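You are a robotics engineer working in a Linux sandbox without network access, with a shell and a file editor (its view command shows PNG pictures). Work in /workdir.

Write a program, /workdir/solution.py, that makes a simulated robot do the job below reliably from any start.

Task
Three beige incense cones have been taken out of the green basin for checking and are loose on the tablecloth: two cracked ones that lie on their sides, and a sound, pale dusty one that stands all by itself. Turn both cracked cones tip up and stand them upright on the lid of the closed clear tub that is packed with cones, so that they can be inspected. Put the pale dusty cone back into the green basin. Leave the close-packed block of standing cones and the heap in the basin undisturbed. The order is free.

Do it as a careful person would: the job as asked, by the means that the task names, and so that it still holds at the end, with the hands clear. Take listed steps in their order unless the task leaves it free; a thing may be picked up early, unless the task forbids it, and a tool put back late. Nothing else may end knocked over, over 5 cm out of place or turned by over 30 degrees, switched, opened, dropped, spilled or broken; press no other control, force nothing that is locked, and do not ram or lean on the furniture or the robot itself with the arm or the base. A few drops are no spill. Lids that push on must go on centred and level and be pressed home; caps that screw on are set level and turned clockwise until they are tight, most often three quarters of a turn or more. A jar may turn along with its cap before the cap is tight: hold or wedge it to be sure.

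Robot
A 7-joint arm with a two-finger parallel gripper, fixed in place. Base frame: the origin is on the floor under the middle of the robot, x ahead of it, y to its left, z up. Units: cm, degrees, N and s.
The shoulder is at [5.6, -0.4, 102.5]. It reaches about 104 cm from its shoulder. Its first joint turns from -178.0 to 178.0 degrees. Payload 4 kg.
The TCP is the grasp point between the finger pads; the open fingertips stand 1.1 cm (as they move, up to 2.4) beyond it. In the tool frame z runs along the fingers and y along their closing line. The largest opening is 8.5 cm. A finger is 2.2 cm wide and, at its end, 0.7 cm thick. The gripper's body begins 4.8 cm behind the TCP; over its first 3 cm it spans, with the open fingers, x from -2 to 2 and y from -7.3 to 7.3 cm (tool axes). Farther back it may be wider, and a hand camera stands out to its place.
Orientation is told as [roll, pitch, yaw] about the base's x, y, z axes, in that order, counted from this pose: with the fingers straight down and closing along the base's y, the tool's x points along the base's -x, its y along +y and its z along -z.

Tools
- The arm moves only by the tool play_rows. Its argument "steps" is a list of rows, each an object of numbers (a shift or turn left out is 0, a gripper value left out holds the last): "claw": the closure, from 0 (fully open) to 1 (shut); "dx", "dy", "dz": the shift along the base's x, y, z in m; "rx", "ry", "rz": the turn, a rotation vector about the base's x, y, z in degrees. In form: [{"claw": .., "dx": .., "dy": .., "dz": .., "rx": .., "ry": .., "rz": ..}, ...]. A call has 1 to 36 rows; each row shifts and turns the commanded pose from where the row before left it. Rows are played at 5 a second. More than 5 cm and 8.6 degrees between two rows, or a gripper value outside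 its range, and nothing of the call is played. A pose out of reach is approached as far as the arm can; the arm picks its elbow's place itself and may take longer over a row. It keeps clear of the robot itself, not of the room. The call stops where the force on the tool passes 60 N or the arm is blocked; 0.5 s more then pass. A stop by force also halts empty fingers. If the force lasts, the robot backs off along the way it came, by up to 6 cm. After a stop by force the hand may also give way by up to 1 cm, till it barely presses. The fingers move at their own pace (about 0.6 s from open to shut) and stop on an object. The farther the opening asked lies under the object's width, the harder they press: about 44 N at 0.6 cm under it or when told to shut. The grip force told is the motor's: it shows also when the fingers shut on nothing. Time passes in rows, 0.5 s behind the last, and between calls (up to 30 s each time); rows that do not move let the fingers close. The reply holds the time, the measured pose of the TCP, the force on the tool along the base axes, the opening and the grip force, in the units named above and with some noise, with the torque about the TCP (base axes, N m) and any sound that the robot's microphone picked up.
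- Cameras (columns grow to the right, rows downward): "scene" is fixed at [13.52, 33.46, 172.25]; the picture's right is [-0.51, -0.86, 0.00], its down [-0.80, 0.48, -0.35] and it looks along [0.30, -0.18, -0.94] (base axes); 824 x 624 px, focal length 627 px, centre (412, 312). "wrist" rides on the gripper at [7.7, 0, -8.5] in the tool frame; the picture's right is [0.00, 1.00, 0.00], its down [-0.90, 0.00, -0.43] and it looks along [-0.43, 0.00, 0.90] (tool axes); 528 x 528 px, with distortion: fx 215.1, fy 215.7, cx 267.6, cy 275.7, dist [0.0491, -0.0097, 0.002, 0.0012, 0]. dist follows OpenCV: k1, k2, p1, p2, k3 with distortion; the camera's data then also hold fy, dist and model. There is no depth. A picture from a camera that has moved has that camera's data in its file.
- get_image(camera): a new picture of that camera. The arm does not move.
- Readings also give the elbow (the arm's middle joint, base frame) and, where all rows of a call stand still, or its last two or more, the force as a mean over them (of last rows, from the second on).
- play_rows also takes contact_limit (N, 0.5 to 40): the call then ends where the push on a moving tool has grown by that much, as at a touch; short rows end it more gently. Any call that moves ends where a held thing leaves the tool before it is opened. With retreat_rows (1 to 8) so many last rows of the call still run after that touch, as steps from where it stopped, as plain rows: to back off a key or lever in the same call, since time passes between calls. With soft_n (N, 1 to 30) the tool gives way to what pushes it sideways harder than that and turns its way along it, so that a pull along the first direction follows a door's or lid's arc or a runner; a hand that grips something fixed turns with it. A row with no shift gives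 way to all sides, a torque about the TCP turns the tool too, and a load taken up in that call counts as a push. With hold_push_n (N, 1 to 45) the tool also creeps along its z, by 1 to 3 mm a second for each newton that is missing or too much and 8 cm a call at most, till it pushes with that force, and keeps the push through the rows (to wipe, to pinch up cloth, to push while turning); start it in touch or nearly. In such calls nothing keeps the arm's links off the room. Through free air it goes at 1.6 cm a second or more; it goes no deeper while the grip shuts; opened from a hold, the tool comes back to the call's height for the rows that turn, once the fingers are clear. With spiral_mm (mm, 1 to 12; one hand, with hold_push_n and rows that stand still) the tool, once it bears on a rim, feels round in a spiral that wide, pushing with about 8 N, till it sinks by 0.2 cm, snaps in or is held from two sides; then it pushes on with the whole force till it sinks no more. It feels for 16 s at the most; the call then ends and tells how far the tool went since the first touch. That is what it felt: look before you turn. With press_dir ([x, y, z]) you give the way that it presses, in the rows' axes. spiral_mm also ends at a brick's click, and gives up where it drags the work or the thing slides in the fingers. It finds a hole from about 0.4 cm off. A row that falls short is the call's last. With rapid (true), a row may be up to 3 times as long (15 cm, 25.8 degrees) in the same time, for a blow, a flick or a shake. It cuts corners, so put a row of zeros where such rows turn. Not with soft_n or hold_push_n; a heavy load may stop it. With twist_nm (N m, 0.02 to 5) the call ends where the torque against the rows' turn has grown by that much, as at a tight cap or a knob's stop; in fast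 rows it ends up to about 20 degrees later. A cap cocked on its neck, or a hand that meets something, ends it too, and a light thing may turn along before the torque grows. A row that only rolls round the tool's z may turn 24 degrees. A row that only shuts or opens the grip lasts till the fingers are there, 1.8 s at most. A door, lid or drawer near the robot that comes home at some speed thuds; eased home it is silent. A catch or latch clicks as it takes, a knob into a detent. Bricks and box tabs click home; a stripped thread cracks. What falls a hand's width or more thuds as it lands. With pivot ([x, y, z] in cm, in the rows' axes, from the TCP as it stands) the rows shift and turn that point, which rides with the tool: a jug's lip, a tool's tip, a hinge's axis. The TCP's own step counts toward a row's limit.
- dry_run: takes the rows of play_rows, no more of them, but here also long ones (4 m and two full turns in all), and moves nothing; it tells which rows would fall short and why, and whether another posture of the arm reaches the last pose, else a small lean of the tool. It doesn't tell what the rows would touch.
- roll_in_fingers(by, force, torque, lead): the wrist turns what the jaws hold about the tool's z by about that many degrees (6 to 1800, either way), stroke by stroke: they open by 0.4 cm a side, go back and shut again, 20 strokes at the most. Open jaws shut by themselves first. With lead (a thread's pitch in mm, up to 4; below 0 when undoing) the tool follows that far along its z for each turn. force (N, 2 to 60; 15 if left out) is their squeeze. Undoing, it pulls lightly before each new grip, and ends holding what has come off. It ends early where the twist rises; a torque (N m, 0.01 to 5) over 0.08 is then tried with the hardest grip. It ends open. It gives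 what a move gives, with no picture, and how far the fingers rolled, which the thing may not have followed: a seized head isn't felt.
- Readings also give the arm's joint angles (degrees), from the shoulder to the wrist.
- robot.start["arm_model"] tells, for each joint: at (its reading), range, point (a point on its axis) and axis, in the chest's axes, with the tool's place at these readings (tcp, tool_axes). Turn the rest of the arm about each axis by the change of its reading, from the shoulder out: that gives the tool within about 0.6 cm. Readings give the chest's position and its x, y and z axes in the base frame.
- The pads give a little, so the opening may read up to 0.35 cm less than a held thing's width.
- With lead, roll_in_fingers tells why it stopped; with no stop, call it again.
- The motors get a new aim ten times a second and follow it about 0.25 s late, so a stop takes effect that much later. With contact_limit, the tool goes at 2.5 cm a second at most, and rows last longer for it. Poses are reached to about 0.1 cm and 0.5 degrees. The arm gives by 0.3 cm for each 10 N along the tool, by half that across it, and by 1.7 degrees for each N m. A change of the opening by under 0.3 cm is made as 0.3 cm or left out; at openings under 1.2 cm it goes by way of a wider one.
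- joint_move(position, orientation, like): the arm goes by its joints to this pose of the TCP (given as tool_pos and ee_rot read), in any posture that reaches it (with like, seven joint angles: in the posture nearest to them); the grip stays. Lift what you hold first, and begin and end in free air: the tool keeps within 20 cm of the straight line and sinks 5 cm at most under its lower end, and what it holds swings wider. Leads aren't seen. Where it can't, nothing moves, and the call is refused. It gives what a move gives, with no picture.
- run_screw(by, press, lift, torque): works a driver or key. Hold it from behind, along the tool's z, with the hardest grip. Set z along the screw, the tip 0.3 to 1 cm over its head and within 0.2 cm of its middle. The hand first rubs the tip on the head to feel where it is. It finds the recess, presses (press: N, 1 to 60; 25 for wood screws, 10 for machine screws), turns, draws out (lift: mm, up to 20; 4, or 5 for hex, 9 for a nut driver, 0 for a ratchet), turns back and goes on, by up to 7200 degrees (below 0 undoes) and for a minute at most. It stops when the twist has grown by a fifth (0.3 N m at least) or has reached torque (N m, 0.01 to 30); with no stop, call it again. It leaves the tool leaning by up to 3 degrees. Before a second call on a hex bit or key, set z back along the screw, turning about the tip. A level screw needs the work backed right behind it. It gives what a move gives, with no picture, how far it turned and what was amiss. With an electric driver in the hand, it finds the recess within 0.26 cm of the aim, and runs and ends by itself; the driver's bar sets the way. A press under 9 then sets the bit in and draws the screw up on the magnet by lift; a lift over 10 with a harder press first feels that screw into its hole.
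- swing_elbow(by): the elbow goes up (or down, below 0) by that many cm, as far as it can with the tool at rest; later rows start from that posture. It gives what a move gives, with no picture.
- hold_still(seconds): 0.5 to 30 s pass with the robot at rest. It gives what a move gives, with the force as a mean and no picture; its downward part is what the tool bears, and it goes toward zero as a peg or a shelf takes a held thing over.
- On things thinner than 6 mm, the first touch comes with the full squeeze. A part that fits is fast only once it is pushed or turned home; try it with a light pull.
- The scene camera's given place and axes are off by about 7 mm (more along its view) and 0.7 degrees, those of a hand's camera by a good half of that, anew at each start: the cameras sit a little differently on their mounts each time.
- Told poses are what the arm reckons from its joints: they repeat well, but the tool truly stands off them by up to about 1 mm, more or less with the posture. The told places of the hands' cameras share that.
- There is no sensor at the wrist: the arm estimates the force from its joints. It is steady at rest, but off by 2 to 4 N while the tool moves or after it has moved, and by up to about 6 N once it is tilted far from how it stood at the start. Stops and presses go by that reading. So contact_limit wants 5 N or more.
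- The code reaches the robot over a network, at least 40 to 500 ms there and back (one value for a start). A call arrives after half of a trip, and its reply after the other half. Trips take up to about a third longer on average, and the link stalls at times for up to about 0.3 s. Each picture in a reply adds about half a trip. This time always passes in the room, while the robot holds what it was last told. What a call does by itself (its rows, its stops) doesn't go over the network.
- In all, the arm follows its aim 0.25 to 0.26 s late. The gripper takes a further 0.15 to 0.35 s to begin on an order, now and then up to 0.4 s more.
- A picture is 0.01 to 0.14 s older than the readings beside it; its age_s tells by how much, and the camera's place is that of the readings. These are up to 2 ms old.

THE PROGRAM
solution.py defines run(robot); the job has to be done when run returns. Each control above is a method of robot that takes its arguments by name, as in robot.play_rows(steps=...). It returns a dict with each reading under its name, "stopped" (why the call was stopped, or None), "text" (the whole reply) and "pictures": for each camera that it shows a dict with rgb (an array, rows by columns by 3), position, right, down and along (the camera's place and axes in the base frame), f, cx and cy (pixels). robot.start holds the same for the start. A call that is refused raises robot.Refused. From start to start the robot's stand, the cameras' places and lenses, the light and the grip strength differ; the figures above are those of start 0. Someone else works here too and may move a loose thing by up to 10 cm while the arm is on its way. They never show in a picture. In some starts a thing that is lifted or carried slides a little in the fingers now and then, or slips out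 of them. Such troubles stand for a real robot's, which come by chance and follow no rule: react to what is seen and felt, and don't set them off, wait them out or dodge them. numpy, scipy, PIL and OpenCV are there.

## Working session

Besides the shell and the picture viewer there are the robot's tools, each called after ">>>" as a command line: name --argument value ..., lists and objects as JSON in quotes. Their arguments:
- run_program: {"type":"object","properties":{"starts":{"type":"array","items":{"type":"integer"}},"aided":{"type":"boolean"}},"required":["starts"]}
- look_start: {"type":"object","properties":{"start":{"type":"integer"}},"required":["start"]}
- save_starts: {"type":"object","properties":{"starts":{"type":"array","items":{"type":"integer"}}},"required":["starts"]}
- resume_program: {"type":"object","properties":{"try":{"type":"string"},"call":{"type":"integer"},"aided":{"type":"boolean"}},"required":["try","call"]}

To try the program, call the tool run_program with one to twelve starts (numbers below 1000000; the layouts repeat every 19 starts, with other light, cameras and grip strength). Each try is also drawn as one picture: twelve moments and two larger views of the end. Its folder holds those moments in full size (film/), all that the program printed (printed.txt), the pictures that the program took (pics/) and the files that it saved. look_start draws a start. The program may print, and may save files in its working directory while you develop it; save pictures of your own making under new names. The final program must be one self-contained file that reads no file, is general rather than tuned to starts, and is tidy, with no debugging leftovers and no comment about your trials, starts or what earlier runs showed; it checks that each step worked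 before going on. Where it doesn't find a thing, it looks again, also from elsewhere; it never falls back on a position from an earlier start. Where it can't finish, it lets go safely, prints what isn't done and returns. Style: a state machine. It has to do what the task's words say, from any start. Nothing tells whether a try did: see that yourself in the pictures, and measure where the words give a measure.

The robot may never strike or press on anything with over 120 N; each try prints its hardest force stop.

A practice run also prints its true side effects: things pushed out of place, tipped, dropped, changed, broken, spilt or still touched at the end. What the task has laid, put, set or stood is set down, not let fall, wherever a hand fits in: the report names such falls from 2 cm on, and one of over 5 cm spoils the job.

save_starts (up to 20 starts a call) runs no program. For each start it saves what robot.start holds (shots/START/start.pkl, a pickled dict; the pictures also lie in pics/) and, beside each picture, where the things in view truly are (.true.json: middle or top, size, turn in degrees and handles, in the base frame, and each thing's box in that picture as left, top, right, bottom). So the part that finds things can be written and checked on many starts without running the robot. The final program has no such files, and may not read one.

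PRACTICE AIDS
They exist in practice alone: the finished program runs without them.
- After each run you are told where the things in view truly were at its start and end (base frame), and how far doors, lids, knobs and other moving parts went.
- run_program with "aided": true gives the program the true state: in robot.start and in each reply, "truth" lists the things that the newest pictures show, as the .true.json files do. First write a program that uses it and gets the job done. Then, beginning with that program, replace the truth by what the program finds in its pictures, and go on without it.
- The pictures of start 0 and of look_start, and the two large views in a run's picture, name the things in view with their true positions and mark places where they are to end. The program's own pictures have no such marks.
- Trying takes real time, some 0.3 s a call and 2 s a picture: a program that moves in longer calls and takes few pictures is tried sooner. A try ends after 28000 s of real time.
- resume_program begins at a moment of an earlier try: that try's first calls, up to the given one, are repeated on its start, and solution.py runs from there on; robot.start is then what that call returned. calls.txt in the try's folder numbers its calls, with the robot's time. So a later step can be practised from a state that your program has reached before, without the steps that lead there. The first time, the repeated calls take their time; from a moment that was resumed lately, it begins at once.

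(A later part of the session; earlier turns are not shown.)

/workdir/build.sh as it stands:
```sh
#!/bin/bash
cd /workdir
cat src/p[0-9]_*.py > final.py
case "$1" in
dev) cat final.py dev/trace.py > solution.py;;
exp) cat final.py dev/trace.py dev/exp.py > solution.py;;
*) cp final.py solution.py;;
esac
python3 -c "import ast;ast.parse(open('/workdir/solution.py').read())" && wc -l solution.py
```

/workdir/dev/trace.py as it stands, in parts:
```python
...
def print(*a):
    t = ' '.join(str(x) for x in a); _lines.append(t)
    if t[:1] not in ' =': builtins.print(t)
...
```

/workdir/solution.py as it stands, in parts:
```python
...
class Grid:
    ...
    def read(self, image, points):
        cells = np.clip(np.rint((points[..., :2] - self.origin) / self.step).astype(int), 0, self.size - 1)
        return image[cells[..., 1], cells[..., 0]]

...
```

```bash
cd /workdir && sed -n 420,880p solution.py
```

```text
        kernels = -np.array(np.gradient(outside / grid.step)) * band * grid.step / (7.3 * LID_HALF)
        scores.append(sum(cv2.filter2D(slope, -1, kernel) for slope, kernel in zip(slopes, kernels)))
    scores, found = np.array(scores), []
    for _ in range(count):
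        turn, row, column = np.unravel_index(np.argmax(scores), scores.shape)
        found.append(Lid(points[row, column], float(yaws[turn]), float(scores[turn, row, column])))
        scores[:, apart(points, points[row, column]) < 7.0] = -1.0
    return found


def packedness(view, lid):
    """How plainly a lattice of warm dots, the packed cones, shows through a light lid."""
    square = Grid((0.0, 0.0), 3.6, 0.15).points(0.0) @ turned([0, 0, lid.yaw]).T
    light, seen = view.sample(view.lightness, lid.middle + 1.25 * square)
    if not seen.all() or np.percentile(light, 15) < max(95.0, 0.7 * np.median(light)):
        return 0.0
    warmth = view.sample(view.colours[0] - view.colours[2], lid.middle + square - UP * 4.0)[0]
    warmth = np.clip(warmth - np.median(warmth), -8.0, 8.0)
    spectrum = np.abs(np.fft.fft2(warmth - warmth.mean(), (147, 147))) / warmth.size
    return float(np.sqrt(spectrum[0, 10:14].max() * spectrum[10:14, 0].max()))


def find_packed_tub(scene_view, near, half, z):
    """The lid of the tub that is packed with cones, or None."""
    candidates = lid_candidates([scene_view], Grid(near, half, 0.3), z, np.arange(0.0, 90.0, 6.0), 6)
    merits = [packedness(scene_view, lid) if lid.score > 0.4 else 0.0 for lid in candidates]
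    return candidates[int(np.argmax(merits))] if max(merits) > 0.8 else None


def refine_lid(views, lid, z, reach=2.5):
    return lid_candidates(views, Grid(lid.middle, 1.42 * LID_HALF + reach, 0.125), z,
                          lid.yaw + np.arange(-9.0, 9.1, 3.0))[0]


# ---------------------------------------------------------------- cones

@dataclass(eq=False)
class Cone:
    base: np.ndarray                # middle of its foot
    axis: np.ndarray                # from the foot to the tip
    radius: float = CONE_RADIUS
    length: float = CONE_LENGTH
    floor: float = 0.0              # height of what it rests on
    misfit: float = 0.0             # share of its outline that the pictures contradict
    yellowness: float = 0.0
    dusty: bool = False

    @classmethod
    def resting(cls, middle, azimuth, floor, radius=CONE_RADIUS, length=CONE_LENGTH):
        """A cone that lies with its tip toward azimuth, or stands where that is None."""
        if azimuth is None:
            return cls(at_height(middle, floor), UP, radius, length, floor)
        dip = np.arctan2(radius - CONE_TIP_RADIUS, length - CONE_TIP_RADIUS)
        axis = heading(azimuth) * np.cos(dip) - UP * np.sin(dip)
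        base = at_height(at_height(middle, 0.0) - axis * length / 2, floor + radius * np.cos(dip))
        return cls(base, axis, radius, length, floor)

    @property
    def middle(self):
        return self.base + self.axis * self.length / 2

    @property
    def standing(self):
        return self.axis[2] > 0.7

    @property
    def azimuth(self):
        return None if self.standing else azimuth_of(self.axis)

    @property
    def credible(self):
        return self.misfit < 0.25 and self.yellowness > 0.022 and 0.65 < self.radius < 1.35 and 3.0 < self.length < 4.7

    def surface(self):
        across = unit(np.cross(self.axis, UP if abs(self.axis[2]) < 0.9 else np.array([1.0, 0.0, 0.0])))
        ring = circle(np.zeros(3), 1.0, 20)[:, :2] @ np.array([across, np.cross(self.axis, across)])
        shoulder = self.base + self.axis * (self.length - CONE_TIP_RADIUS)
        return np.vstack([self.base + ring * self.radius, shoulder + ring[::2] * CONE_TIP_RADIUS,
                          self.base + self.axis * self.length + ring[::4] * 0.4 * CONE_TIP_RADIUS])

    def balls(self):
        """Rows of x, y, z and radius that fill the cone."""
        share = np.linspace(0.12, 0.92, 5)
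        return np.column_stack([self.base + np.outer(share, self.axis * self.length),
                                self.radius + share * (CONE_TIP_RADIUS - self.radius)])

    def into(self, pose):
        """The cone in the tool frame of a pose."""
        return replace(self, base=(self.base - pose.place) @ pose.axes, axis=self.axis @ pose.axes)

    def out_of(self, pose):
        return replace(self, base=pose.place + pose.axes @ self.base, axis=pose.axes @ self.axis)


class Patch:
    """The pixels of a view around a place, and how much each says for a cone there."""

    def __init__(self, view, middle, hidden):
        self.view, self.scale = view, view.scale_at(middle)
        rim = view.project(np.vstack([circle(middle + UP * rise, 3.0, 12) for rise in (-1.3, 2.2)]))
        low = np.clip(rim.min(axis=0), 0, view.shape[::-1]).astype(int)
        high = np.clip(rim.max(axis=0), 0, view.shape[::-1]).astype(int)
        self.stride = 1 + int(np.sqrt(np.prod(high - low)) / 110)
        window = np.s_[low[1]:high[1]:self.stride, low[0]:high[0]:self.stride]
        rows, columns = np.mgrid[window]
        shown = ~hidden[window]
        self.pixels = np.column_stack([columns[shown], rows[shown]]).astype(np.float32)
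        self.beige, self.yellowness = view.beige[window][shown], view.yellowness[window][shown]
        # White says little: it may be the cloth's pattern or the lid, but also a glaring tip.
        self.weight = 1.0 - 0.55 * ramp(view.lightness[window][shown], 150.0, 210.0) * (1.0 - self.beige)

    def hull(self, cone):
        return cv2.convexHull(self.view.project(cone.surface()).astype(np.float32)).reshape(-1, 2)

    def outside(self, cone):
        """How many pixels each pixel lies outside the cone's outline, which blur widens a little."""
        hull = self.hull(cone)
        edges = np.roll(hull, -1, axis=0) - hull
        normals = edges[:, ::-1] * [1.0, -1.0] / (np.linalg.norm(edges, axis=1, keepdims=True) + 1e-9)
        return np.max(self.pixels @ normals.T - np.sum(hull * normals, axis=1), axis=1) - 0.5

    def errors(self, cone):
        return self.weight * (ramp(self.outside(cone), 1.1 * self.stride, -1.1 * self.stride) - self.beige)

    def share_seen(self, cone):
        return np.sum(self.outside(cone) < 0) * self.stride ** 2 / (cv2.contourArea(self.hull(cone)) + 1.0)

    def misfit(self, cone):
        outside = self.outside(cone)
        return np.sum(self.errors(cone)[outside < 0.4 * self.scale] ** 2) / (np.sum(outside < 0) + 1.0)


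def fit_cone(patches, build, spread):
    """Fit build(values) to the patches; the values are expected near zero, within spread."""
    def residuals(state):
        cone = build((state - 10.0) * spread)
        return np.concatenate([patch.errors(cone) for patch in patches] + [state - 10.0])

    state = least_squares(residuals, np.full(len(spread), 10.0), diff_step=1e-3, x_scale=0.1,
                          ftol=1e-3, xtol=1e-5, max_nfev=30).x
    cone = build((state - 10.0) * spread)
    seeing = [patch for patch in patches if patch.share_seen(cone) > 0.5]
    if not seeing:
        return replace(cone, misfit=1.0)
    colours = np.concatenate([patch.yellowness[patch.outside(cone) < -1.0] for patch in seeing] + [[0.0]])
    return replace(cone, misfit=float(np.mean([patch.misfit(cone) for patch in seeing])),
                   yellowness=float(np.median(colours)))


def fit_resting(patches, guess, sure_of_size=False):
    def build(values):
        azimuth = None if guess.standing else guess.azimuth + values[2]
        cone = Cone.resting(guess.middle[:2] + values[:2], azimuth, guess.floor,
                            guess.radius + values[3], guess.length + values[4])
        return replace(cone, dusty=guess.dusty)

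    return fit_cone(patches, build, np.array([2.0, 2.0, 60.0] + ([0.02, 0.03] if sure_of_size else [0.05, 0.12])))


def fit_held(view, held, pose):
    """The cone between the fingers in the tool frame, starting from where it was held before."""
    pinch = held.base + held.axis * 0.8

    def build(values):
        axis = turned([0.0, values[3], 0.0]) @ unit(held.axis + [0.0, np.radians(values[4]), 0.0])
        return replace(held, base=pinch + values[:3] - axis * 0.8, axis=axis).out_of(pose)

    patch = Patch(view, held.out_of(pose).middle, view.fingers)
    return fit_cone([patch], build, np.array([0.25, 0.2, 0.25, 10.0, 10.0])).into(pose)


def beige_spots(view, hidden, z):
    """Middle, on the level z, and direction of each beige spot that is about a cone's size."""
    count, labels, stats, centres = cv2.connectedComponentsWithStats(opened((view.beige > 0.5) & ~hidden, 1))
    spots = []
    for index in range(1, count):
        x, y = centres[index]
        corner = view.on_level([[x, y], [x + 1, y], [x, y + 1]], z)
        area = stats[index, cv2.CC_STAT_AREA] * np.linalg.norm(np.cross(*(corner[1:] - corner[0])))
        if 0.8 < area < 16.0 and stats[index, cv2.CC_STAT_AREA] > 20:
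            plan = view.on_level(np.argwhere(labels == index)[:, ::-1], z)[:, :2]
            spread, directions = np.linalg.eigh(np.cov(plan.T))
            if spread[1] < 2.6 ** 2:
                spots.append((corner[0], azimuth_of(directions[:, 1])))
    return spots


def find_cones(views, hidden, floor, possible):
    """The cones on a floor that at least two hand views agree on; possible(point) says where one may be."""
    hidden, cones, refused = [mask.copy() for mask in hidden], [], []
    for index, view in enumerate(views):
        for middle, azimuth in beige_spots(view, hidden[index], floor + 1.0):
            if (not possible(middle) or any(apart(middle, place) < 1.0 for place in refused)
                    or any(apart(middle, cone.middle) < 1.3 for cone in cones)):
                continue
            guesses = [Cone.resting(middle, way, floor) for way in (None, azimuth, azimuth + 180.0)]
            patches = [Patch(other, middle, mask) for other, mask in zip(views, hidden)]
            patches = [patch for patch in patches if patch.share_seen(guesses[1]) > 0.4]
            fits = [fit_resting(patches, guess) for guess in guesses] if len(patches) > 1 else []
            cone = min(fits, key=lambda fit: fit.misfit, default=None)
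            if cone is None or not cone.credible or not possible(cone.middle):
                refused.append(middle)
                continue
            cones.append(cone)
            for other, mask in zip(views, hidden):
                mask |= grown(other.covered_by(cone.surface()), 1) > 0
    return cones


def heap_heights(views, grid, table):
    """Height of the heap over a grid: the level at which the views agree best."""
    levels, costs = table + np.arange(0.4, 8.0, 0.15), []
    for z in levels:
        plans = np.array([view.sample(view.colours[1], grid.points(z))[0] for view in views])
        plans /= np.array([cv2.GaussianBlur(plan, (0, 0), 2.0 / grid.step) for plan in plans]) + 10.0
        costs.append(cv2.GaussianBlur(np.minimum(plans.std(axis=0), 0.15), (0, 0), 0.3 / grid.step))
    return cv2.medianBlur(levels[np.argmin(costs, axis=0)].astype(np.float32), 5)


def hollow_in_heap(views, near, table):
    """A place on the heap from where a cone can't tumble far, with the height that its foot may go to."""
    grid = Grid(near, 7.0, 0.125)
    heights = heap_heights(views, grid, table)
    foot = np.maximum(cv2.dilate(heights, disc(1.0 / grid.step)), cv2.dilate(heights, disc(2.2 / grid.step)) - 1.0)
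    tumble = foot - cv2.GaussianBlur(heights, (0, 0), 1.8 / grid.step)
    distance = apart(grid.points(table), near)
    row, column = np.unravel_index(np.argmin(tumble + 0.05 * distance + 9.0 * (distance > 3.0)), heights.shape)
    return grid.place([column, row], float(foot[row, column]))



# ---------------------------------------------------------------- the table as a whole

class Room:
    """What is known to be on the table, and the room that it leaves for the hand."""

    def __init__(self, basin, lid):
        self.table, self.basin, self.lid, self.cones = basin[2], basin, lid, []
        self.grid = Grid(self.middle, 45.0, 0.25)
        self.from_edge = self.from_block = None     # rasters of distances in plan
        self.inward = None                          # the direction away from the table's edge
        self.block_bodies = []

    @property
    def along(self):
        """The direction from the basin to the tub."""
        return unit(at_height(self.lid.middle - self.basin, 0.0))

    @property
    def middle(self):
        """The middle of the cloth between the basin and the tub."""
        return at_height(self.lid.middle + self.basin + self.along * BASIN_RADIUS, 2 * self.table) / 2

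    def draw_map(self, views):
        """Find the table's edge, and the block of standing cones on the cloth's red field. False if that fails."""
        grid, cells = self.grid, 1.0 / self.grid.step
        points = grid.points(self.table)

        def in_any(masks, height):
            return np.any([np.logical_and(*view.sample(mask.astype(np.uint8), points + UP * height))
                           for view, mask in zip(views, masks)], axis=0)

        bare = opened(in_any([view.red for view in views], 0.0), 1.2 * cells)
        field = (points - self.middle)[(bare > 0) & (apart(points, self.middle) < 24.0)]
        if len(field) < 100 * cells ** 2:
            return False
        ways = [heading(azimuth_of(field.mean(axis=0)) + turn) for turn in np.arange(-50.0, 50.0, 1.0)]
        self.inward = max(ways, key=lambda way: np.percentile(field @ way, 0.5))
        self.from_edge = (points - self.middle) @ self.inward - np.percentile(field @ self.inward, 0.5) + CLOTH_BORDER

        covered = (bare == 0) & (self.from_edge > CLOTH_BORDER + 2.0) & (apart(points, self.basin) > BASIN_RADIUS)
        beige = in_any([(view.beige > 0.5) & (view.yellowness > 0.035) for view in views], BLOCK_HEIGHT / 2)
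        core = opened(covered & (closed(beige, 1.5 * cells) > 0), 2.2 * cells)
        block = grown(core, 1.5 * cells) & covered
        self.from_block = grid.outside(block)
        for outline in cv2.findContours(block, cv2.RETR_EXTERNAL, cv2.CHAIN_APPROX_SIMPLE)[0]:
            corners = grid.place(cv2.convexHull(outline).reshape(-1, 2), self.table)
            self.block_bodies.append(np.vstack([corners, corners + UP * BLOCK_HEIGHT]))
        return True

    def follow_furniture(self, views):
        """Find the basin and the tub anew in hand views: either may have been moved."""
        z = self.table + LID_HEIGHT
        rough = lid_candidates(views, Grid(self.lid.middle, 20.0, 0.3), z, np.arange(0.0, 90.0, 6.0))[0]
        self.lid = refine_lid(views, rough, z)
        self.basin = at_height(self.basin, self.table)
        if (basin := fit_basin(views, self.basin)) is not None:
            self.basin = basin

    def on_lid(self, point):
        return self.lid.outside(point) < 0.3

    def on_cloth(self, point):
        return (self.grid.read(self.from_edge, point) > -1.5 and self.grid.read(self.from_block, point) > 1.0
                and apart(point, self.basin) > BASIN_FOOT_RADIUS and self.lid.outside(point) > 0.0
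                and apart(point, self.middle) < 32.0)

    def hidden_in(self, view, cones=()):
        """Mask of the pixels where the view can't show a further cone on the cloth."""
        bodies = [basin_body(self.basin), self.lid.tub_body(0.3)] + self.block_bodies
        masks = [view.covered_by(body) for body in bodies + [cone.surface() for cone in cones]]
        return view.fingers | (grown(np.any(masks, axis=0), 1) > 0)

    def cones_in(self, views):
        on_lid = find_cones(views, [view.fingers for view in views], self.lid.middle[2], self.on_lid)
        return on_lid + find_cones(views, [self.hidden_in(view, on_lid) for view in views], self.table, self.on_cloth)

    def clearances(self, balls):
        """How far each ball keeps from the nearest thing."""
        points = balls[..., :3]
        height, radial = points[..., 2] - self.table, apart(points, self.basin)

        def from_prism(outside, top):
            return np.where((outside > 0) & (height > top), np.hypot(outside, height - top),
                            np.maximum(outside, height - top))

        wall = np.interp(height, [0.0, BASIN_HEIGHT - 1.0], [BASIN_FOOT_RADIUS, BASIN_RADIUS]) - 0.8
        distances = [height, from_prism(np.abs(radial - wall) - 1.1, BASIN_HEIGHT),
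                     from_prism(radial - BASIN_FOOT_RADIUS, HEAP_HEIGHT),
                     from_prism(self.lid.outside(points) - 0.2, LID_HEIGHT),
                     from_prism(self.grid.read(self.from_block, points) - 0.6, BLOCK_HEIGHT)]
        distances += [np.linalg.norm(points - ball[:3], axis=-1) - ball[3]
                      for cone in self.cones for ball in cone.balls()]
        return np.min(distances, axis=0) - balls[..., 3]

    def clearance(self, poses, balls):
        return float(self.clearances(np.vstack([pose.carry(balls) for pose in poses])).min())

    def route(self, start, goal, balls, step, turn, margin):
        """Poses from above start to above goal, each just high enough to clear everything."""
        poses, lifts = start.way_to(goal, step, turn), np.arange(0.0, 16.0, 0.4)
        raised = np.array([pose.carry(balls) for pose in poses])[:, None] + lifts[:, None, None] * [0, 0, 1, 0]
        tight = self.clearances(raised).min(axis=2) < margin
        needed = np.max(tight * (lifts + 0.4), axis=1)
        rows_off = np.maximum(np.abs(np.arange(len(poses)) - np.arange(len(poses))[:, None]) - 1, 0)
        return [pose.raised(lift) for pose, lift in zip(poses, np.max(needed - 1.3 * step * rows_off, axis=1))]

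    def open_spot(self, start, goal):
        """A spot between two places that is well away from the table's edge and from everything on it."""
        points = self.grid.points(self.table)
        room = [np.full(points.shape[:2], 11.0), self.from_edge, self.from_block + 1.0,
                apart(points, self.basin) - BASIN_RADIUS + 3.0, self.lid.outside(points) + 3.0]
        room += [apart(points, cone.middle) + 4.0 for cone in self.cones]
        merit = np.min(room, axis=0) - 0.2 * apart(points, start) - 0.25 * apart(points, goal)
        return points[np.unravel_index(np.argmax(merit), merit.shape)]


# ---------------------------------------------------------------- the hand

class Dropped(Exception):
    """The cone has left the fingers."""


class Hindered(Exception):
    """The arm met something, or didn't get where it was sent."""


def pad_end(gap):
    return PAD_END - 1.3 * (gap / FULL_GAP) ** 2.6


def hand_balls(gap, held=None):
    """Rows of x, y, z and radius that fill the hand and what it holds, in the tool frame."""
    inner, end = gap / 2, pad_end(gap)
    finger = [(x, inner + 0.38, end - back, 0.42) for x in (-0.7, 0.0, 0.7) for back in (0.42, 1.2, 2.0, 2.8)]
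    finger += [(x, inner + 1.3, end - 4.4, 1.2) for x in (-0.6, 0.6)]
    finger += [(0.0, 0.6 * inner + 2.4, end - 6.6, 2.0), (0.0, 0.2 * inner + 4.4, -7.0, 2.1)]
    cameras = [(7.6, y, -10.3, 2.2) for y in (-2.0, 0.0, 2.0)] + [(6.0, y, -16.5, 2.8) for y in (-2.5, 2.5)]
    body = [(0.0, 0.0, -6.9, 2.2)] + [(0.0, 0.0, z, 5.2) for z in (-12.5, -17.0, -22.0)]
    body += [(x, y, -9.2, 1.5) for x, y, _ in circle(np.zeros(3), 3.8, 12)]
    balls = np.vstack([finger, np.array(finger) * [1, -1, 1, 1], cameras, body])
    return balls if held is None else np.vstack([balls, held.balls()])


class Hand:
    """The arm with its gripper and the two cameras."""

    def __init__(self, robot):
        self.robot = robot
        self.mounts = {"wrist": np.zeros(6), "scene": np.zeros(6)}
        self.shoulder = np.array(robot.start["chest position"]) + robot.start["arm_model"]["point"][0]
        self.held = None                # the cone between the fingers, in the tool frame
        self.note(robot.start, azimuth_of(np.array(robot.start["tool_pos"]) - self.shoulder) + 90.0)

    def note(self, reply, azimuth):
        """Take in the readings of a reply; azimuth is roughly where the camera's side has been turned."""
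        self.axes = Rotation.from_euler("xyz", reply["ee_rot"], degrees=True).as_matrix() @ TOOL_AT_ZERO
        self.pose = Pose(np.array(reply["tool_pos"], float), azimuth + wrap(azimuth_of(self.axes[:, 1]) + 90 - azimuth),
                         float(np.degrees(np.arctan2(-self.axes[2, 0], -self.axes[2, 2]))))
        self.gap, self.joints = reply["finger_gap"], reply["joint angles"]

    def bearing(self, point):
        """Azimuth of a point from the shoulder; the wrist turns about half a turn either way from it."""
        return azimuth_of(point - self.shoulder)

    def view(self, camera="wrist", reply=None):
        reply = reply or self.robot.get_image(camera=camera)
        view = View(reply["pictures"][camera], self.mounts[camera], camera == "wrist")
        if view.on_hand:
            inner, end = self.gap / 2 + 0.1, pad_end(self.gap)
            finger = np.array([(x, y, z) for x in (-PAD_HALF_WIDTH, PAD_HALF_WIDTH)
                               for y, z in ((inner, end), (inner + 0.8, end), (inner, -5.0), (inner + 6.0, -5.0))])
            for part in (finger, finger * [1, -1, 1], np.array(list(product((-2, 2), (-7.3, 7.3), (-4.0, -6.0))))):
                view.fingers |= view.covered_by(self.pose.place + part @ self.axes.T)
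        return view

    def steps_through(self, poses, step, turn):
        return [pose for start, goal in zip([self.pose] + poses, poses) for pose in start.way_to(goal, step, turn)[1:]]

    def rows_through(self, poses):
        rows, place, axes = [], self.pose.place, self.axes
        for pose in poses:
            turn = Rotation.from_matrix(pose.axes @ axes.T).as_rotvec(degrees=True)
            values = np.concatenate([(pose.place - place) / 100.0, turn])
            rows.append(dict(zip(("dx", "dy", "dz", "rx", "ry", "rz"), values.tolist())))
            place, axes = pose.place, pose.axes
        return rows

    def reaches(self, poses):
        rows = self.rows_through(self.steps_through(poses, 30.0, 45.0))
        try:
            return "every row is in reach" in self.robot.dry_run(steps=rows)["text"]
        except self.robot.Refused:
            return False

    def follow(self, poses, touch=None):
        """Go through the poses, a row each. With touch, stop at a push of so many N, and tell whether it came."""
        guard = {} if touch is None else {"contact_limit": touch}
        poses = self.steps_through(poses, 4.5, 7.8)
        for first in range(0, len(poses), 36):
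            part = poses[first:first + 36]
            reply = self.robot.play_rows(steps=self.rows_through(part), **guard)
            self.note(reply, part[len(part) // 2].azimuth)
            stopped = reply["stopped"] or ""
            if self.held is not None and ("left the tool" in stopped or self.gap < 0.4):
                raise Dropped()
            if touch is not None and "force on the tool changed" in stopped:
                return True
            if np.linalg.norm(self.pose.place - part[-1].place) > 0.8 or abs(self.pose.tilt - part[-1].tilt) > 4.0:
                raise Hindered(stopped or "the arm fell short")
        return False

    def move(self, goal, step=2.0, touch=None):
        return self.follow(self.pose.way_to(goal, step, 5.0)[1:], touch)

    def lower_onto(self, pose, slack):
        """Creep down to about a pose until something bears the hand. An early touch has to come twice."""
        for _ in range(4):
            before = self.pose.place[2]
            if not self.move(pose.raised(-slack), step=0.15, touch=5.0):
                return False
            if self.pose.place[2] < pose.place[2] + 0.3 or before - self.pose.place[2] < 0.2:
                return True
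        return False

    def set_gap(self, gap):
        reply = self.robot.play_rows(steps=[{"claw": float(np.clip(1.0 - gap / FULL_GAP, 0.0, 1.0))}])
        self.note(reply, self.pose.azimuth)

    def let_go(self, by):
        self.held = None
```

```bash
cd /workdir && sed -n 880,1331p solution.py
```

```text
        self.held = None
        self.set_gap(self.gap + by)

    @property
    def twisted(self):
        """Whether the arm is far from the posture that take_posture gives it."""
        rolls = np.array(self.joints[2::2]) - [0.0, 0.0, self.pose.azimuth - self.bearing(self.pose.place)]
        return bool(np.any(np.abs(rolls) > [35.0, 60.0, 60.0]))

    def take_posture(self, pose):
        """Go to a pose in free air with the elbow up and the wrist unwound."""
        bearing = self.bearing(pose.place)
        orientation = Rotation.from_matrix(pose.axes @ TOOL_AT_ZERO).as_euler("xyz", degrees=True)
        reply = self.robot.joint_move(position=pose.place.tolist(), orientation=orientation.tolist(),
                                      like=[bearing, 30.0, 0.0, 85.0, 0.0, 65.0, float(pose.azimuth - bearing)])
        self.note(reply, pose.azimuth)


@dataclass
class Grip:
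    azimuth: float
    tilt: float
    gap: float
    serves: bool = True             # False where it will only do to fetch the cone out into the open
    depth: float = 0.75             # how far past the cone's middle slanting pads go, so as to reach low enough

    def pose(self, cone):
        axes = tool_axes(self.azimuth, self.tilt)
        if cone.standing:
            return Pose(cone.base + UP * 1.7 - axes[:, 2] * (PAD_END - 0.3), self.azimuth, self.tilt)
        along = heading(self.azimuth) @ cone.axis
        if abs(along) > 0.9 and self.tilt * along < 10.0:
            # The pads' edge pinches the flanks a little way up from the foot, whose rim would be squeezed out.
            aim = cone.base + cone.axis * 0.7 + np.sign(along) * PAD_HALF_WIDTH * axes[:, 0]
        else:
            aim = cone.middle - self.depth * np.clip(self.tilt / 15.0, -1.0, 1.0) * axes[:, 0]
        z = cone.floor + 0.1 - PAD_END * axes[2, 2] + PAD_HALF_WIDTH * abs(axes[2, 0])
        return Pose(aim + axes[:, 2] * (z - aim[2]) / axes[2, 2], self.azimuth, self.tilt)


def grips_for(cone, bearing):
    """Ways to take a cone, the best first."""
    def awkwardness(grip):
        along, across, _ = heading(grip.azimuth)
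        slant = abs(grip.tilt) + 0.5 * max(grip.tilt * along, 0.0)
        return slant + 76.0 * abs(across) + 100.0 * abs(along * across) - 20.0 * grip.gap - 80.0 * grip.depth

    if cone.standing:
        return [Grip(bearing + turn, tilt, gap) for tilt, gap in ((0, 3.6), (0, 2.8), (15, 3.2), (28, 3.2))
                for turn in (-60, -30, -90, 0, 30, 60, 90, 120, -120, 150, -150)]
    # In these two lists the azimuth is counted from the cone's tip.
    upending = [Grip(turn, tilt, gap) for turn, tilt, gap in product((0, 15, -15), (5, -2), (3.8, 3.0))]
    ways = product(range(-180, 180, 15), range(-45, 46, 15), (3.2, 2.6), (0.75, 0.1))
    fetching = [Grip(turn, tilt, gap + 2.3 * abs(heading(turn)[1]), cone.dusty and turn % 180 == tilt == 0, depth)
                for turn, tilt, gap, depth in ways]
    grips = []
    for grip in upending + sorted(fetching, key=awkwardness):
        wound = wrap(cone.azimuth + grip.azimuth - bearing)
        grips.append(replace(grip, azimuth=bearing + wound))
        if abs(wound) > 140.0:
            grips.append(replace(grip, azimuth=bearing + wound - 360.0 * np.sign(wound)))
    return grips


# ---------------------------------------------------------------- the job

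class State(Enum):
    FIND = auto()                   # the basin and the tub, from afar
    SURVEY = auto()                 # the table from near by
    LOOK = auto()                   # where the cones are now
    SEARCH = auto()                 # for a cone that is missing
    CHOOSE = auto()                 # the next cone and the grip for it
    SCAN_HEAP = auto()
    APPROACH = auto()
    GRASP = auto()
    PUT_BACK = auto()               # the dusty cone, into the basin
    TURN_UP = auto()                # a cracked cone, on the way to the lid
    STAND = auto()
    LAY_ASIDE = auto()              # to take the cone anew
    RECOVER = auto()
    FINISH = auto()


class Job:
    """The state machine. Each state is the method of its name, and gives the next state."""

    # Hand views, as the shift of the aim toward the tub, the turn from the arm's bearing, and the tilt.
    SURVEY_VIEWS = ((0.0, 120.0, 0.0), (7.0, 55.0, 14.0), (3.0, 30.0, -16.0), (-6.0, 5.0, 8.0), (0.0, -60.0, 0.0))
    LOOK_VIEWS = SURVEY_VIEWS[1:4]

    def __init__(self, robot):
        self.robot, self.hand = robot, Hand(robot)
        self.scene_views = [self.hand.view("scene", robot.start)]
        self.swings = [35.0, 25.0, -110.0, -25.0]        # of the arm about its base, out of the scene camera's way
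        self.room = None
        self.target = self.grip = None  # the cone that is being dealt with, and how it is taken
        self.attempts = []              # each grip so far, with where its cone was
        self.berth = None               # the hand's azimuth and the spot on the lid for a cracked cone
        self.hollow = None              # where on the heap the dusty cone is to go
        self.in_basin = False           # whether it is there
        self.rounds = self.hindrances = 0

    def run(self):
        state = State.FIND
        while state is not None:
            try:
                state = getattr(self, state.name.lower())()
            except Dropped:
                print("The cone slipped out of the fingers; looking for it.")
                if self.hand.held.dusty and apart(self.hand.pose.place, self.room.basin) < BASIN_RADIUS:
                    self.in_basin = True
                self.hand.held, state = None, State.LOOK
            except (Hindered, self.robot.Refused) as reason:
                print(f"Hindered in {state.name}: {reason}")
                self.hindrances += 1
                state = State.RECOVER if self.hindrances < 6 else State.FINISH

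    # ---- what the states share

    @property
    def mapped(self):
        return self.room is not None and self.room.from_block is not None

    @property
    def stood(self):
        return [cone for cone in self.room.cones if cone.standing and cone.floor > self.room.table and not cone.dusty]

    @property
    def missing(self):
        return 3 - self.in_basin - len(self.room.cones)

    def travel(self, goal):
        """Go to a pose over whatever is in the way: slowly and low with a cone, with a wide berth without."""
        hand = self.hand
        step, turn, margin = (3.0, 7.5, 2.5) if hand.held is None else (1.0, 5.0, 0.9)
        route = hand.pose.way_to(goal, step, turn)
        if self.mapped:
            route = self.room.route(hand.pose, goal, hand_balls(hand.gap, hand.held), step, turn, margin)
        if route[0].place[2] > hand.pose.place[2] + 0.05:
            hand.move(route[0], step)
        hand.follow(route[1:])
        if route[-1].place[2] > goal.place[2] + 0.05:
            hand.move(goal, min(step, 2.0))

    def view_of(self, aim, turn, tilt, distance=27.0):
        pose = Pose(aim, self.hand.bearing(aim) + turn, tilt).backed(distance)
        self.travel(replace(pose, place=pose.place - pose.axes @ HAND_CAMERA))
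        return self.hand.view()

    def home(self, turn):
        place = self.room.middle + UP * 24.0
        return Pose(place, self.hand.bearing(place) + turn, 0.0)

    def go_home(self, turn):
        """Hold the open hand high over the work, in the posture from which the wrist turns farthest."""
        hand, home = self.hand, self.home(turn)
        if self.mapped:
            self.travel(replace(home, azimuth=hand.pose.azimuth) if hand.twisted else home)
        if hand.gap < FULL_GAP - 0.5:
            hand.set_gap(FULL_GAP)
        if not self.mapped or hand.twisted:
            hand.take_posture(home)

    def take_stock(self, cones):
        """Note the cones that were found, and tell the dusty one from the cracked ones."""
        cracked = [cone.middle for cone in self.room.cones if not cone.dusty]
        cones = sorted(cones, key=lambda cone: cone.misfit)[:3]

        def pallor(cone):
            known = any(np.linalg.norm(cone.middle - place) < 1.0 for place in cracked)
            others = [other.yellowness for other in cones if other is not cone] or [0.05]
            return 1.0 - cone.yellowness / np.mean(others) + 0.25 * cone.standing - 0.6 * known

        dusty = max((cone for cone in cones if cone.floor == self.room.table), key=pallor, default=None)
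        if len(cones) == 3:
            self.in_basin = False
        elif self.in_basin or dusty is None or pallor(dusty) < 0.15:
            dusty = None
        self.room.cones = [replace(cone, dusty=cone is dusty) for cone in cones]

    def tried(self, cone, grip):
        """Whether such a grip has been tried in vain, twice, on the cone where it is."""
        return sum(apart(cone.middle, place) < 0.5 and grip.tilt == other.tilt
                   and abs(grip.azimuth - other.azimuth) < 10.0 for place, other in self.attempts) >= 2

    def aim_holds(self):
        """Look at the target from where the hand is and refine its place; False if it isn't there any more."""
        view, before = self.hand.view(), self.target
        patch = Patch(view, before.middle, view.fingers)
        cone = fit_resting([patch], before, sure_of_size=True) if patch.share_seen(before) > 0.5 else None
        if cone is None or not cone.credible or apart(cone.middle, before.middle) > 0.8:
            return False
        swing = 0.0 if cone.standing else wrap(cone.azimuth - before.azimuth)
        self.target, self.grip = cone, replace(self.grip, azimuth=self.grip.azimuth + swing)
        return abs(swing) < 20.0

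    def standing_pose(self, held, azimuth, spot):
        """The pose in which the held cone rests on a spot, as upright as the hand can hold it there."""
        tilt = -np.degrees(np.arctan2(held.axis[0], -held.axis[2]))
        pose = Pose(np.zeros(3), azimuth, float(np.clip(tilt, -86.0, 30.0)))
        cone = held.out_of(pose)
        return replace(pose, place=spot - at_height(cone.base, cone.surface()[:, 2].min()))

    def berths(self, held):
        """Azimuths of the hand and spots on the lid that leave room for the cones there, the best first."""
        room = self.room
        for (aside, back), turn in product(((2.4, 1.6), (-2.4, 1.6), (-3.0, 2.4), (3.0, 2.4), (0.0, 3.0), (0.0, -1.5)),
                                           (52.0, 62.0, 42.0, 75.0, 25.0)):
            azimuth = self.hand.bearing(room.lid.middle) + turn
            across = heading(azimuth - 90.0)
            spot = room.lid.middle + across * np.sign(across @ room.along) * aside - heading(azimuth) * back
            pose = self.standing_pose(held, azimuth, spot)
            if (all(apart(spot, cone.middle) > 3.8 for cone in room.cones if cone.floor > room.table)
                    and room.clearance([pose.raised(0.8), pose.raised(1.5).backed(4.0)], hand_balls(3.6)) > 0.4):
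                yield azimuth, spot

    # ---- the states

    def find(self):
        view = self.scene_views[-1]
        basin = find_basin(view)
        lid = None if basin is None else find_packed_tub(view, basin, 65.0, basin[2] + LID_HEIGHT)
        if lid is not None:
            self.room = Room(basin, lid)
            return State.SURVEY
        if not self.swings:
            return State.FINISH
        hand, swing = self.hand, self.swings.pop(0)
        arm = hand.pose.place - hand.shoulder
        hand.follow([Pose(hand.shoulder + turned(UP * angle) @ arm, hand.pose.azimuth + angle, 0.0)
                     for angle in np.linspace(0.0, swing, int(abs(swing) / 5) + 1)])
        self.scene_views.append(hand.view("scene"))
        return State.FIND

    def survey(self):
        room, views = self.room, []
        self.rounds += 1
        self.go_home(self.SURVEY_VIEWS[0][1])
        for index, (shift, turn, tilt) in enumerate(self.SURVEY_VIEWS):
            views.append(self.view_of(room.middle + room.along * (shift - 2.0 * (self.rounds - 1)), turn, tilt, 28.0))
            if index in (0, len(self.SURVEY_VIEWS) - 1):
                self.scene_views.append(self.hand.view("scene"))
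        table = calibrate(views, self.scene_views, room.middle, room.table)
        if table is not None:
            room.table = table
            room.follow_furniture(views)
        if table is None or not room.draw_map(views + self.scene_views):
            return State.SURVEY if self.rounds < 3 else State.FINISH
        self.take_stock(room.cones_in(views))
        return State.LOOK if self.missing > 0 else State.CHOOSE

    def look(self):
        room = self.room
        self.rounds += 1
        self.go_home(self.LOOK_VIEWS[0][1])
        aim = room.middle + room.inward * 2.5
        views = [self.view_of(aim + room.along * shift, turn, tilt) for shift, turn, tilt in self.LOOK_VIEWS]
        basin = room.basin
        room.follow_furniture(views)
        if apart(basin, room.basin) > 1.2:
            self.hollow = None
        self.take_stock(room.cones_in(views))
        return State.SEARCH if self.missing > 0 else State.CHOOSE

    def search(self):
        room, scene = self.room, self.hand.view("scene")
        hints = [place for place, _ in beige_spots(scene, room.hidden_in(scene, room.cones), room.table + 1.0)
                 if room.on_cloth(place)]
        around = [room.middle + room.along * shift + room.inward * depth
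                  for shift, depth in ((0.0, 0.0), (0.0, 11.0), (-11.0, 8.0), (13.0, 14.0), (22.0, 6.0))]
        for aim in hints[:3] + around:
            ways = ((-50.0, 12.0), (30.0, 0.0), (110.0, 12.0))
            views = [self.view_of(at_height(aim, room.table), turn, tilt, 26.0) for turn, tilt in ways]
            found = room.cones_in(views)
            kept = [cone for cone in room.cones if all(apart(cone.middle, new.middle) > 1.5 for new in found)]
            self.take_stock(kept + found)
            if self.missing <= 0:
                break
        return State.CHOOSE

    def choose(self):
        room, hand = self.room, self.hand
        waiting = [cone for cone in room.cones if cone not in self.stood]
        waiting.sort(key=lambda cone: (not cone.dusty, -cone.floor, apart(cone.middle, room.lid.middle)))
        if not waiting or self.rounds >= MAX_ROUNDS:
            return State.FINISH
        if self.hollow is None and any(cone.dusty for cone in waiting):
            return State.SCAN_HEAP
        everything, options = room.cones, []
        for cone in waiting:
            room.cones = [other for other in everything if other is not cone]
            for grip in grips_for(cone, hand.bearing(cone.middle)):
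                way = [grip.pose(cone).raised(0.6).backed(by) for by in (0.0, 2.0, HOVER, 2 * HOVER)]
                if not self.tried(cone, grip) and room.clearance(way, hand_balls(grip.gap)) > 0.35:
                    options.append((cone, grip))
        room.cones = everything
        for cone, grip in sorted(options, key=lambda option: not option[1].serves)[:24]:
            if hand.reaches([grip.pose(cone).backed(2 * HOVER), grip.pose(cone)]):
                self.target, self.grip = cone, grip
                self.attempts.append((cone.middle, grip))
                return State.APPROACH
        print("No cone that is left can be taken without touching something else.")
        return State.FINISH

    def scan_heap(self):
        room = self.room
        near = at_height(room.basin + room.along * 4.5, room.table + HEAP_HEIGHT)
        turn = np.clip(self.hand.pose.azimuth - self.hand.bearing(near), -60.0, 60.0)
        views = [self.view_of(aim, turn, 0.0, 21.0) for aim in circle(near, 4.0, 3)]
        self.hollow = hollow_in_heap(views, near, room.table)
        return State.CHOOSE

    def approach(self):
        hand, chosen = self.hand, self.target
        hand.set_gap(self.grip.gap)
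        self.travel(self.grip.pose(chosen).backed(HOVER))
        if not self.aim_holds():
            print("The cone isn't where it was; looking again.")
            return State.LOOK
        hand.move(self.grip.pose(self.target).backed(HOVER - 1.5))
        met = hand.move(self.grip.pose(self.target).raised(0.0 if chosen.standing else 0.8), step=0.5, touch=8.0)
        if met or not self.aim_holds():
            print("The way down to the cone isn't as it was; looking again.")
            hand.move(hand.pose.backed(HOVER))
            return State.LOOK
        self.room.cones = [cone for cone in self.room.cones if cone is not chosen]
        return State.GRASP

    def grasp(self):
        hand, pose = self.hand, self.grip.pose(self.target)
        if not self.target.standing:
            hand.move(replace(pose, place=at_height(pose.place, hand.pose.place[2] - 0.2)))
            if hand.lower_onto(pose, 0.8):
                if hand.pose.place[2] > pose.place[2] + 0.4:
                    hand.move(hand.pose.backed(HOVER))
                    return State.LOOK
                # The fingers reach a little farther as they shut.
                lift = max(0.18, 0.02 + PAD_END - pad_end(hand.gap))
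                pose = replace(pose, place=at_height(pose.place, hand.pose.place[2] + lift))
        hand.move(pose)
        hand.set_gap(0.0)
        if hand.gap < 0.6:
            print("The fingers shut on nothing; looking again.")
            hand.set_gap(self.grip.gap)
            hand.move(hand.pose.backed(HOVER))
            return State.LOOK
        held = self.target.into(hand.pose)
        if abs(held.axis[1]) < 0.6:
            held = replace(held, base=held.base * [1.0, 0.0, 1.0], axis=unit(held.axis * [1.0, 0.0, 1.0]))
        hand.held = held
        hand.move(hand.pose.backed(1.5 if abs(pose.tilt) < 10.0 else HOVER), step=0.5)
        if not self.grip.serves:
            return State.LAY_ASIDE
        return State.PUT_BACK if held.dusty else State.TURN_UP

    def put_back(self):
        hand, room = self.hand, self.room
        rim = room.basin + unit(at_height(hand.pose.place - room.basin, 0.0)) * BASIN_RADIUS
        self.travel(replace(hand.pose, place=at_height(room.open_spot(hand.pose.place, rim), hand.pose.place[2])))
        load = hand.pose.carry(hand_balls(hand.gap, hand.held))
        reach = at_height(hand.held.out_of(hand.pose).middle, np.min(load[:, 2] - load[:, 3])) - hand.pose.place
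        pose = replace(hand.pose, place=self.hollow + UP * 0.2 - reach)
        self.travel(pose.raised(2.0))
        hand.move(pose, step=0.15, touch=5.0)
        hand.let_go(1.2)
        self.in_basin = True
        hand.move(hand.pose.backed(6.0), step=1.0)
        return State.LOOK

    def turn_up(self):
        hand, room = self.hand, self.room
        turning_place = hand.pose.place
        if self.target.floor == room.table:
            turning_place = at_height(room.open_spot(turning_place, room.lid.middle), turning_place[2])
        for azimuth, spot in self.berths(hand.held):
            pose = self.standing_pose(hand.held, azimuth, spot)
            halfway = Pose(turning_place, azimuth, hand.pose.tilt)
            if hand.reaches([halfway, pose.raised(3.0), pose, pose.backed(4.0).raised(1.0)]):
                self.berth = azimuth, spot
                self.travel(halfway)
                self.travel(pose.raised(1.6))
                return State.STAND
        return State.LAY_ASIDE

    def stand(self):
        hand, (azimuth, spot) = self.hand, self.berth
        seen = fit_held(hand.view(), hand.held, hand.pose)
        if seen.misfit < 0.3:
            hand.held = seen
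        pose = self.standing_pose(hand.held, azimuth, spot)
        if angle_between(hand.held.out_of(pose).axis, UP) > MAX_LEAN:
            print("The cone has turned in the fingers; taking it anew.")
            return State.LAY_ASIDE
        hand.move(pose.raised(1.0), step=0.5)
        if not hand.lower_onto(pose, 1.0):
            print("The cone didn't meet the lid; laying it aside.")
            hand.move(hand.pose.raised(3.0), step=1.0)
            return State.LAY_ASIDE
        hand.let_go(1.5)
        self.room.cones.append(replace(Cone.resting(spot, None, spot[2]), yellowness=self.target.yellowness))
        hand.move(hand.pose.backed(4.5).raised(0.8), step=1.0)
        hand.move(hand.pose.raised(8.0))
        return State.LOOK

    def lay_aside(self):
        hand, room = self.hand, self.room
        pose = Pose(np.zeros(3), hand.pose.azimuth, self.grip.tilt)
        load = pose.carry(hand_balls(hand.gap, hand.held))
        spot = room.open_spot(room.middle, room.middle)
        pose = replace(pose, place=spot - at_height(hand.held.out_of(pose).middle, np.min(load[:, 2] - load[:, 3])))
        self.travel(pose.raised(1.5))
        hand.lower_onto(pose, 0.6)
        hand.move(hand.pose.raised(0.15))
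        hand.let_go(1.4)
        hand.move(hand.pose.backed(HOVER), step=1.0)
        return State.LOOK

    def recover(self):
        hand = self.hand
        with suppress(Hindered):
            hand.move(hand.pose.backed(2.0).raised(2.0), step=1.0)
        if hand.held is not None:
            return State.LAY_ASIDE
        if not self.mapped:
            return State.FIND
        if hand.pose.place[2] > self.room.table + 18.0:
            hand.take_posture(self.home(0.0))
        return State.LOOK

    def finish(self):
        hand = self.hand
        try:
            if hand.held is not None:
                hand.move(hand.pose.raised(-14.0), step=0.4, touch=5.0)
                hand.let_go(1.5)
            if self.mapped and hand.pose.place[2] < self.room.table + 16.0:
                hand.move(hand.pose.backed(HOVER).raised(8.0))
        except (Dropped, Hindered, self.robot.Refused):
            print("The hand couldn't be taken clear.")
        undone = []
        if not self.in_basin:
            undone.append("the dusty cone isn't in the basin")
        standing = len(self.stood) if self.mapped else 0
        if standing < 2:
            undone.append(f"only {standing} of the two cracked cones stand on the lid")
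        print("Not done: " + "; ".join(undone) + "." if undone else
              "Done: both cracked cones stand on the lid, and the dusty one is in the basin.")
        return None


def run(robot):
    Job(robot).run()
```

```bash
cd /workdir && python3 - <<'E'
import re,glob
for f in sorted(glob.glob('src/p*.py')):
    s=open(f).read()
    print(f, repr(s[:12]), repr(s[-12:]))
E
python3 -m pyflakes solution.py 2>&1 | head; grep -n -i -E "debug|trace|start [0-9]|trial|TODO" solution.py
```

```text
src/p0_head.py '"""Stand two' 'ls[:, 3]])\n\n'
src/p1_view.py '\n# ---------' ' else None\n\n'
src/p2_things.py '\n# ---------' ', 3.0))[0]\n\n'
src/p3_cones.py '\n# ---------' ' column]))\n\n'
src/p4_room.py '\n\n# --------' 'rit.shape)]\n'
src/p5_hand.py '\n\n# --------' 'eturn grips\n'
src/p6_job.py '\n\n# --------' 'obot).run()\n'
python3.13: No module named pyflakes
```

```bash
cd /workdir && python3 - <<'E'
s=open('src/p4_room.py').read()
open('src/p4_room.py','w').write(s[1:])
E
./build.sh && python3 - <<'E'
import ast,re
s=open('/workdir/solution.py').read()
print('triple blanks', len(re.findall(r'\n\n\n\n',s)))
t=ast.parse(s)
defs=set()
for n in ast.walk(t):
    if isinstance(n,(ast.FunctionDef,ast.ClassDef)): defs.add(n.name)
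    if isinstance(n,(ast.Import,ast.ImportFrom)):
        for a in n.names: defs.add(a.asname or a.name)
for n in t.body:
    if isinstance(n,ast.Assign):
        for x in ast.walk(n.targets[0]):
            if isinstance(x,ast.Name): defs.add(x.id)
for d in sorted(defs):
    if len(re.findall(r'\b'+re.escape(d)+r'\b',s))<2: print('once:',d)
E
cp -r src src_v2; md5sum solution.py
```

```text
1330 solution.py
triple blanks 0
once: approach
once: choose
once: find
once: finish
once: grasp
once: lay_aside
once: look
once: put_back
once: recover
once: scan_heap
once: search
once: survey
once: turn_up
ad93d7bd211084095a02813daaad3d87  solution.py
```

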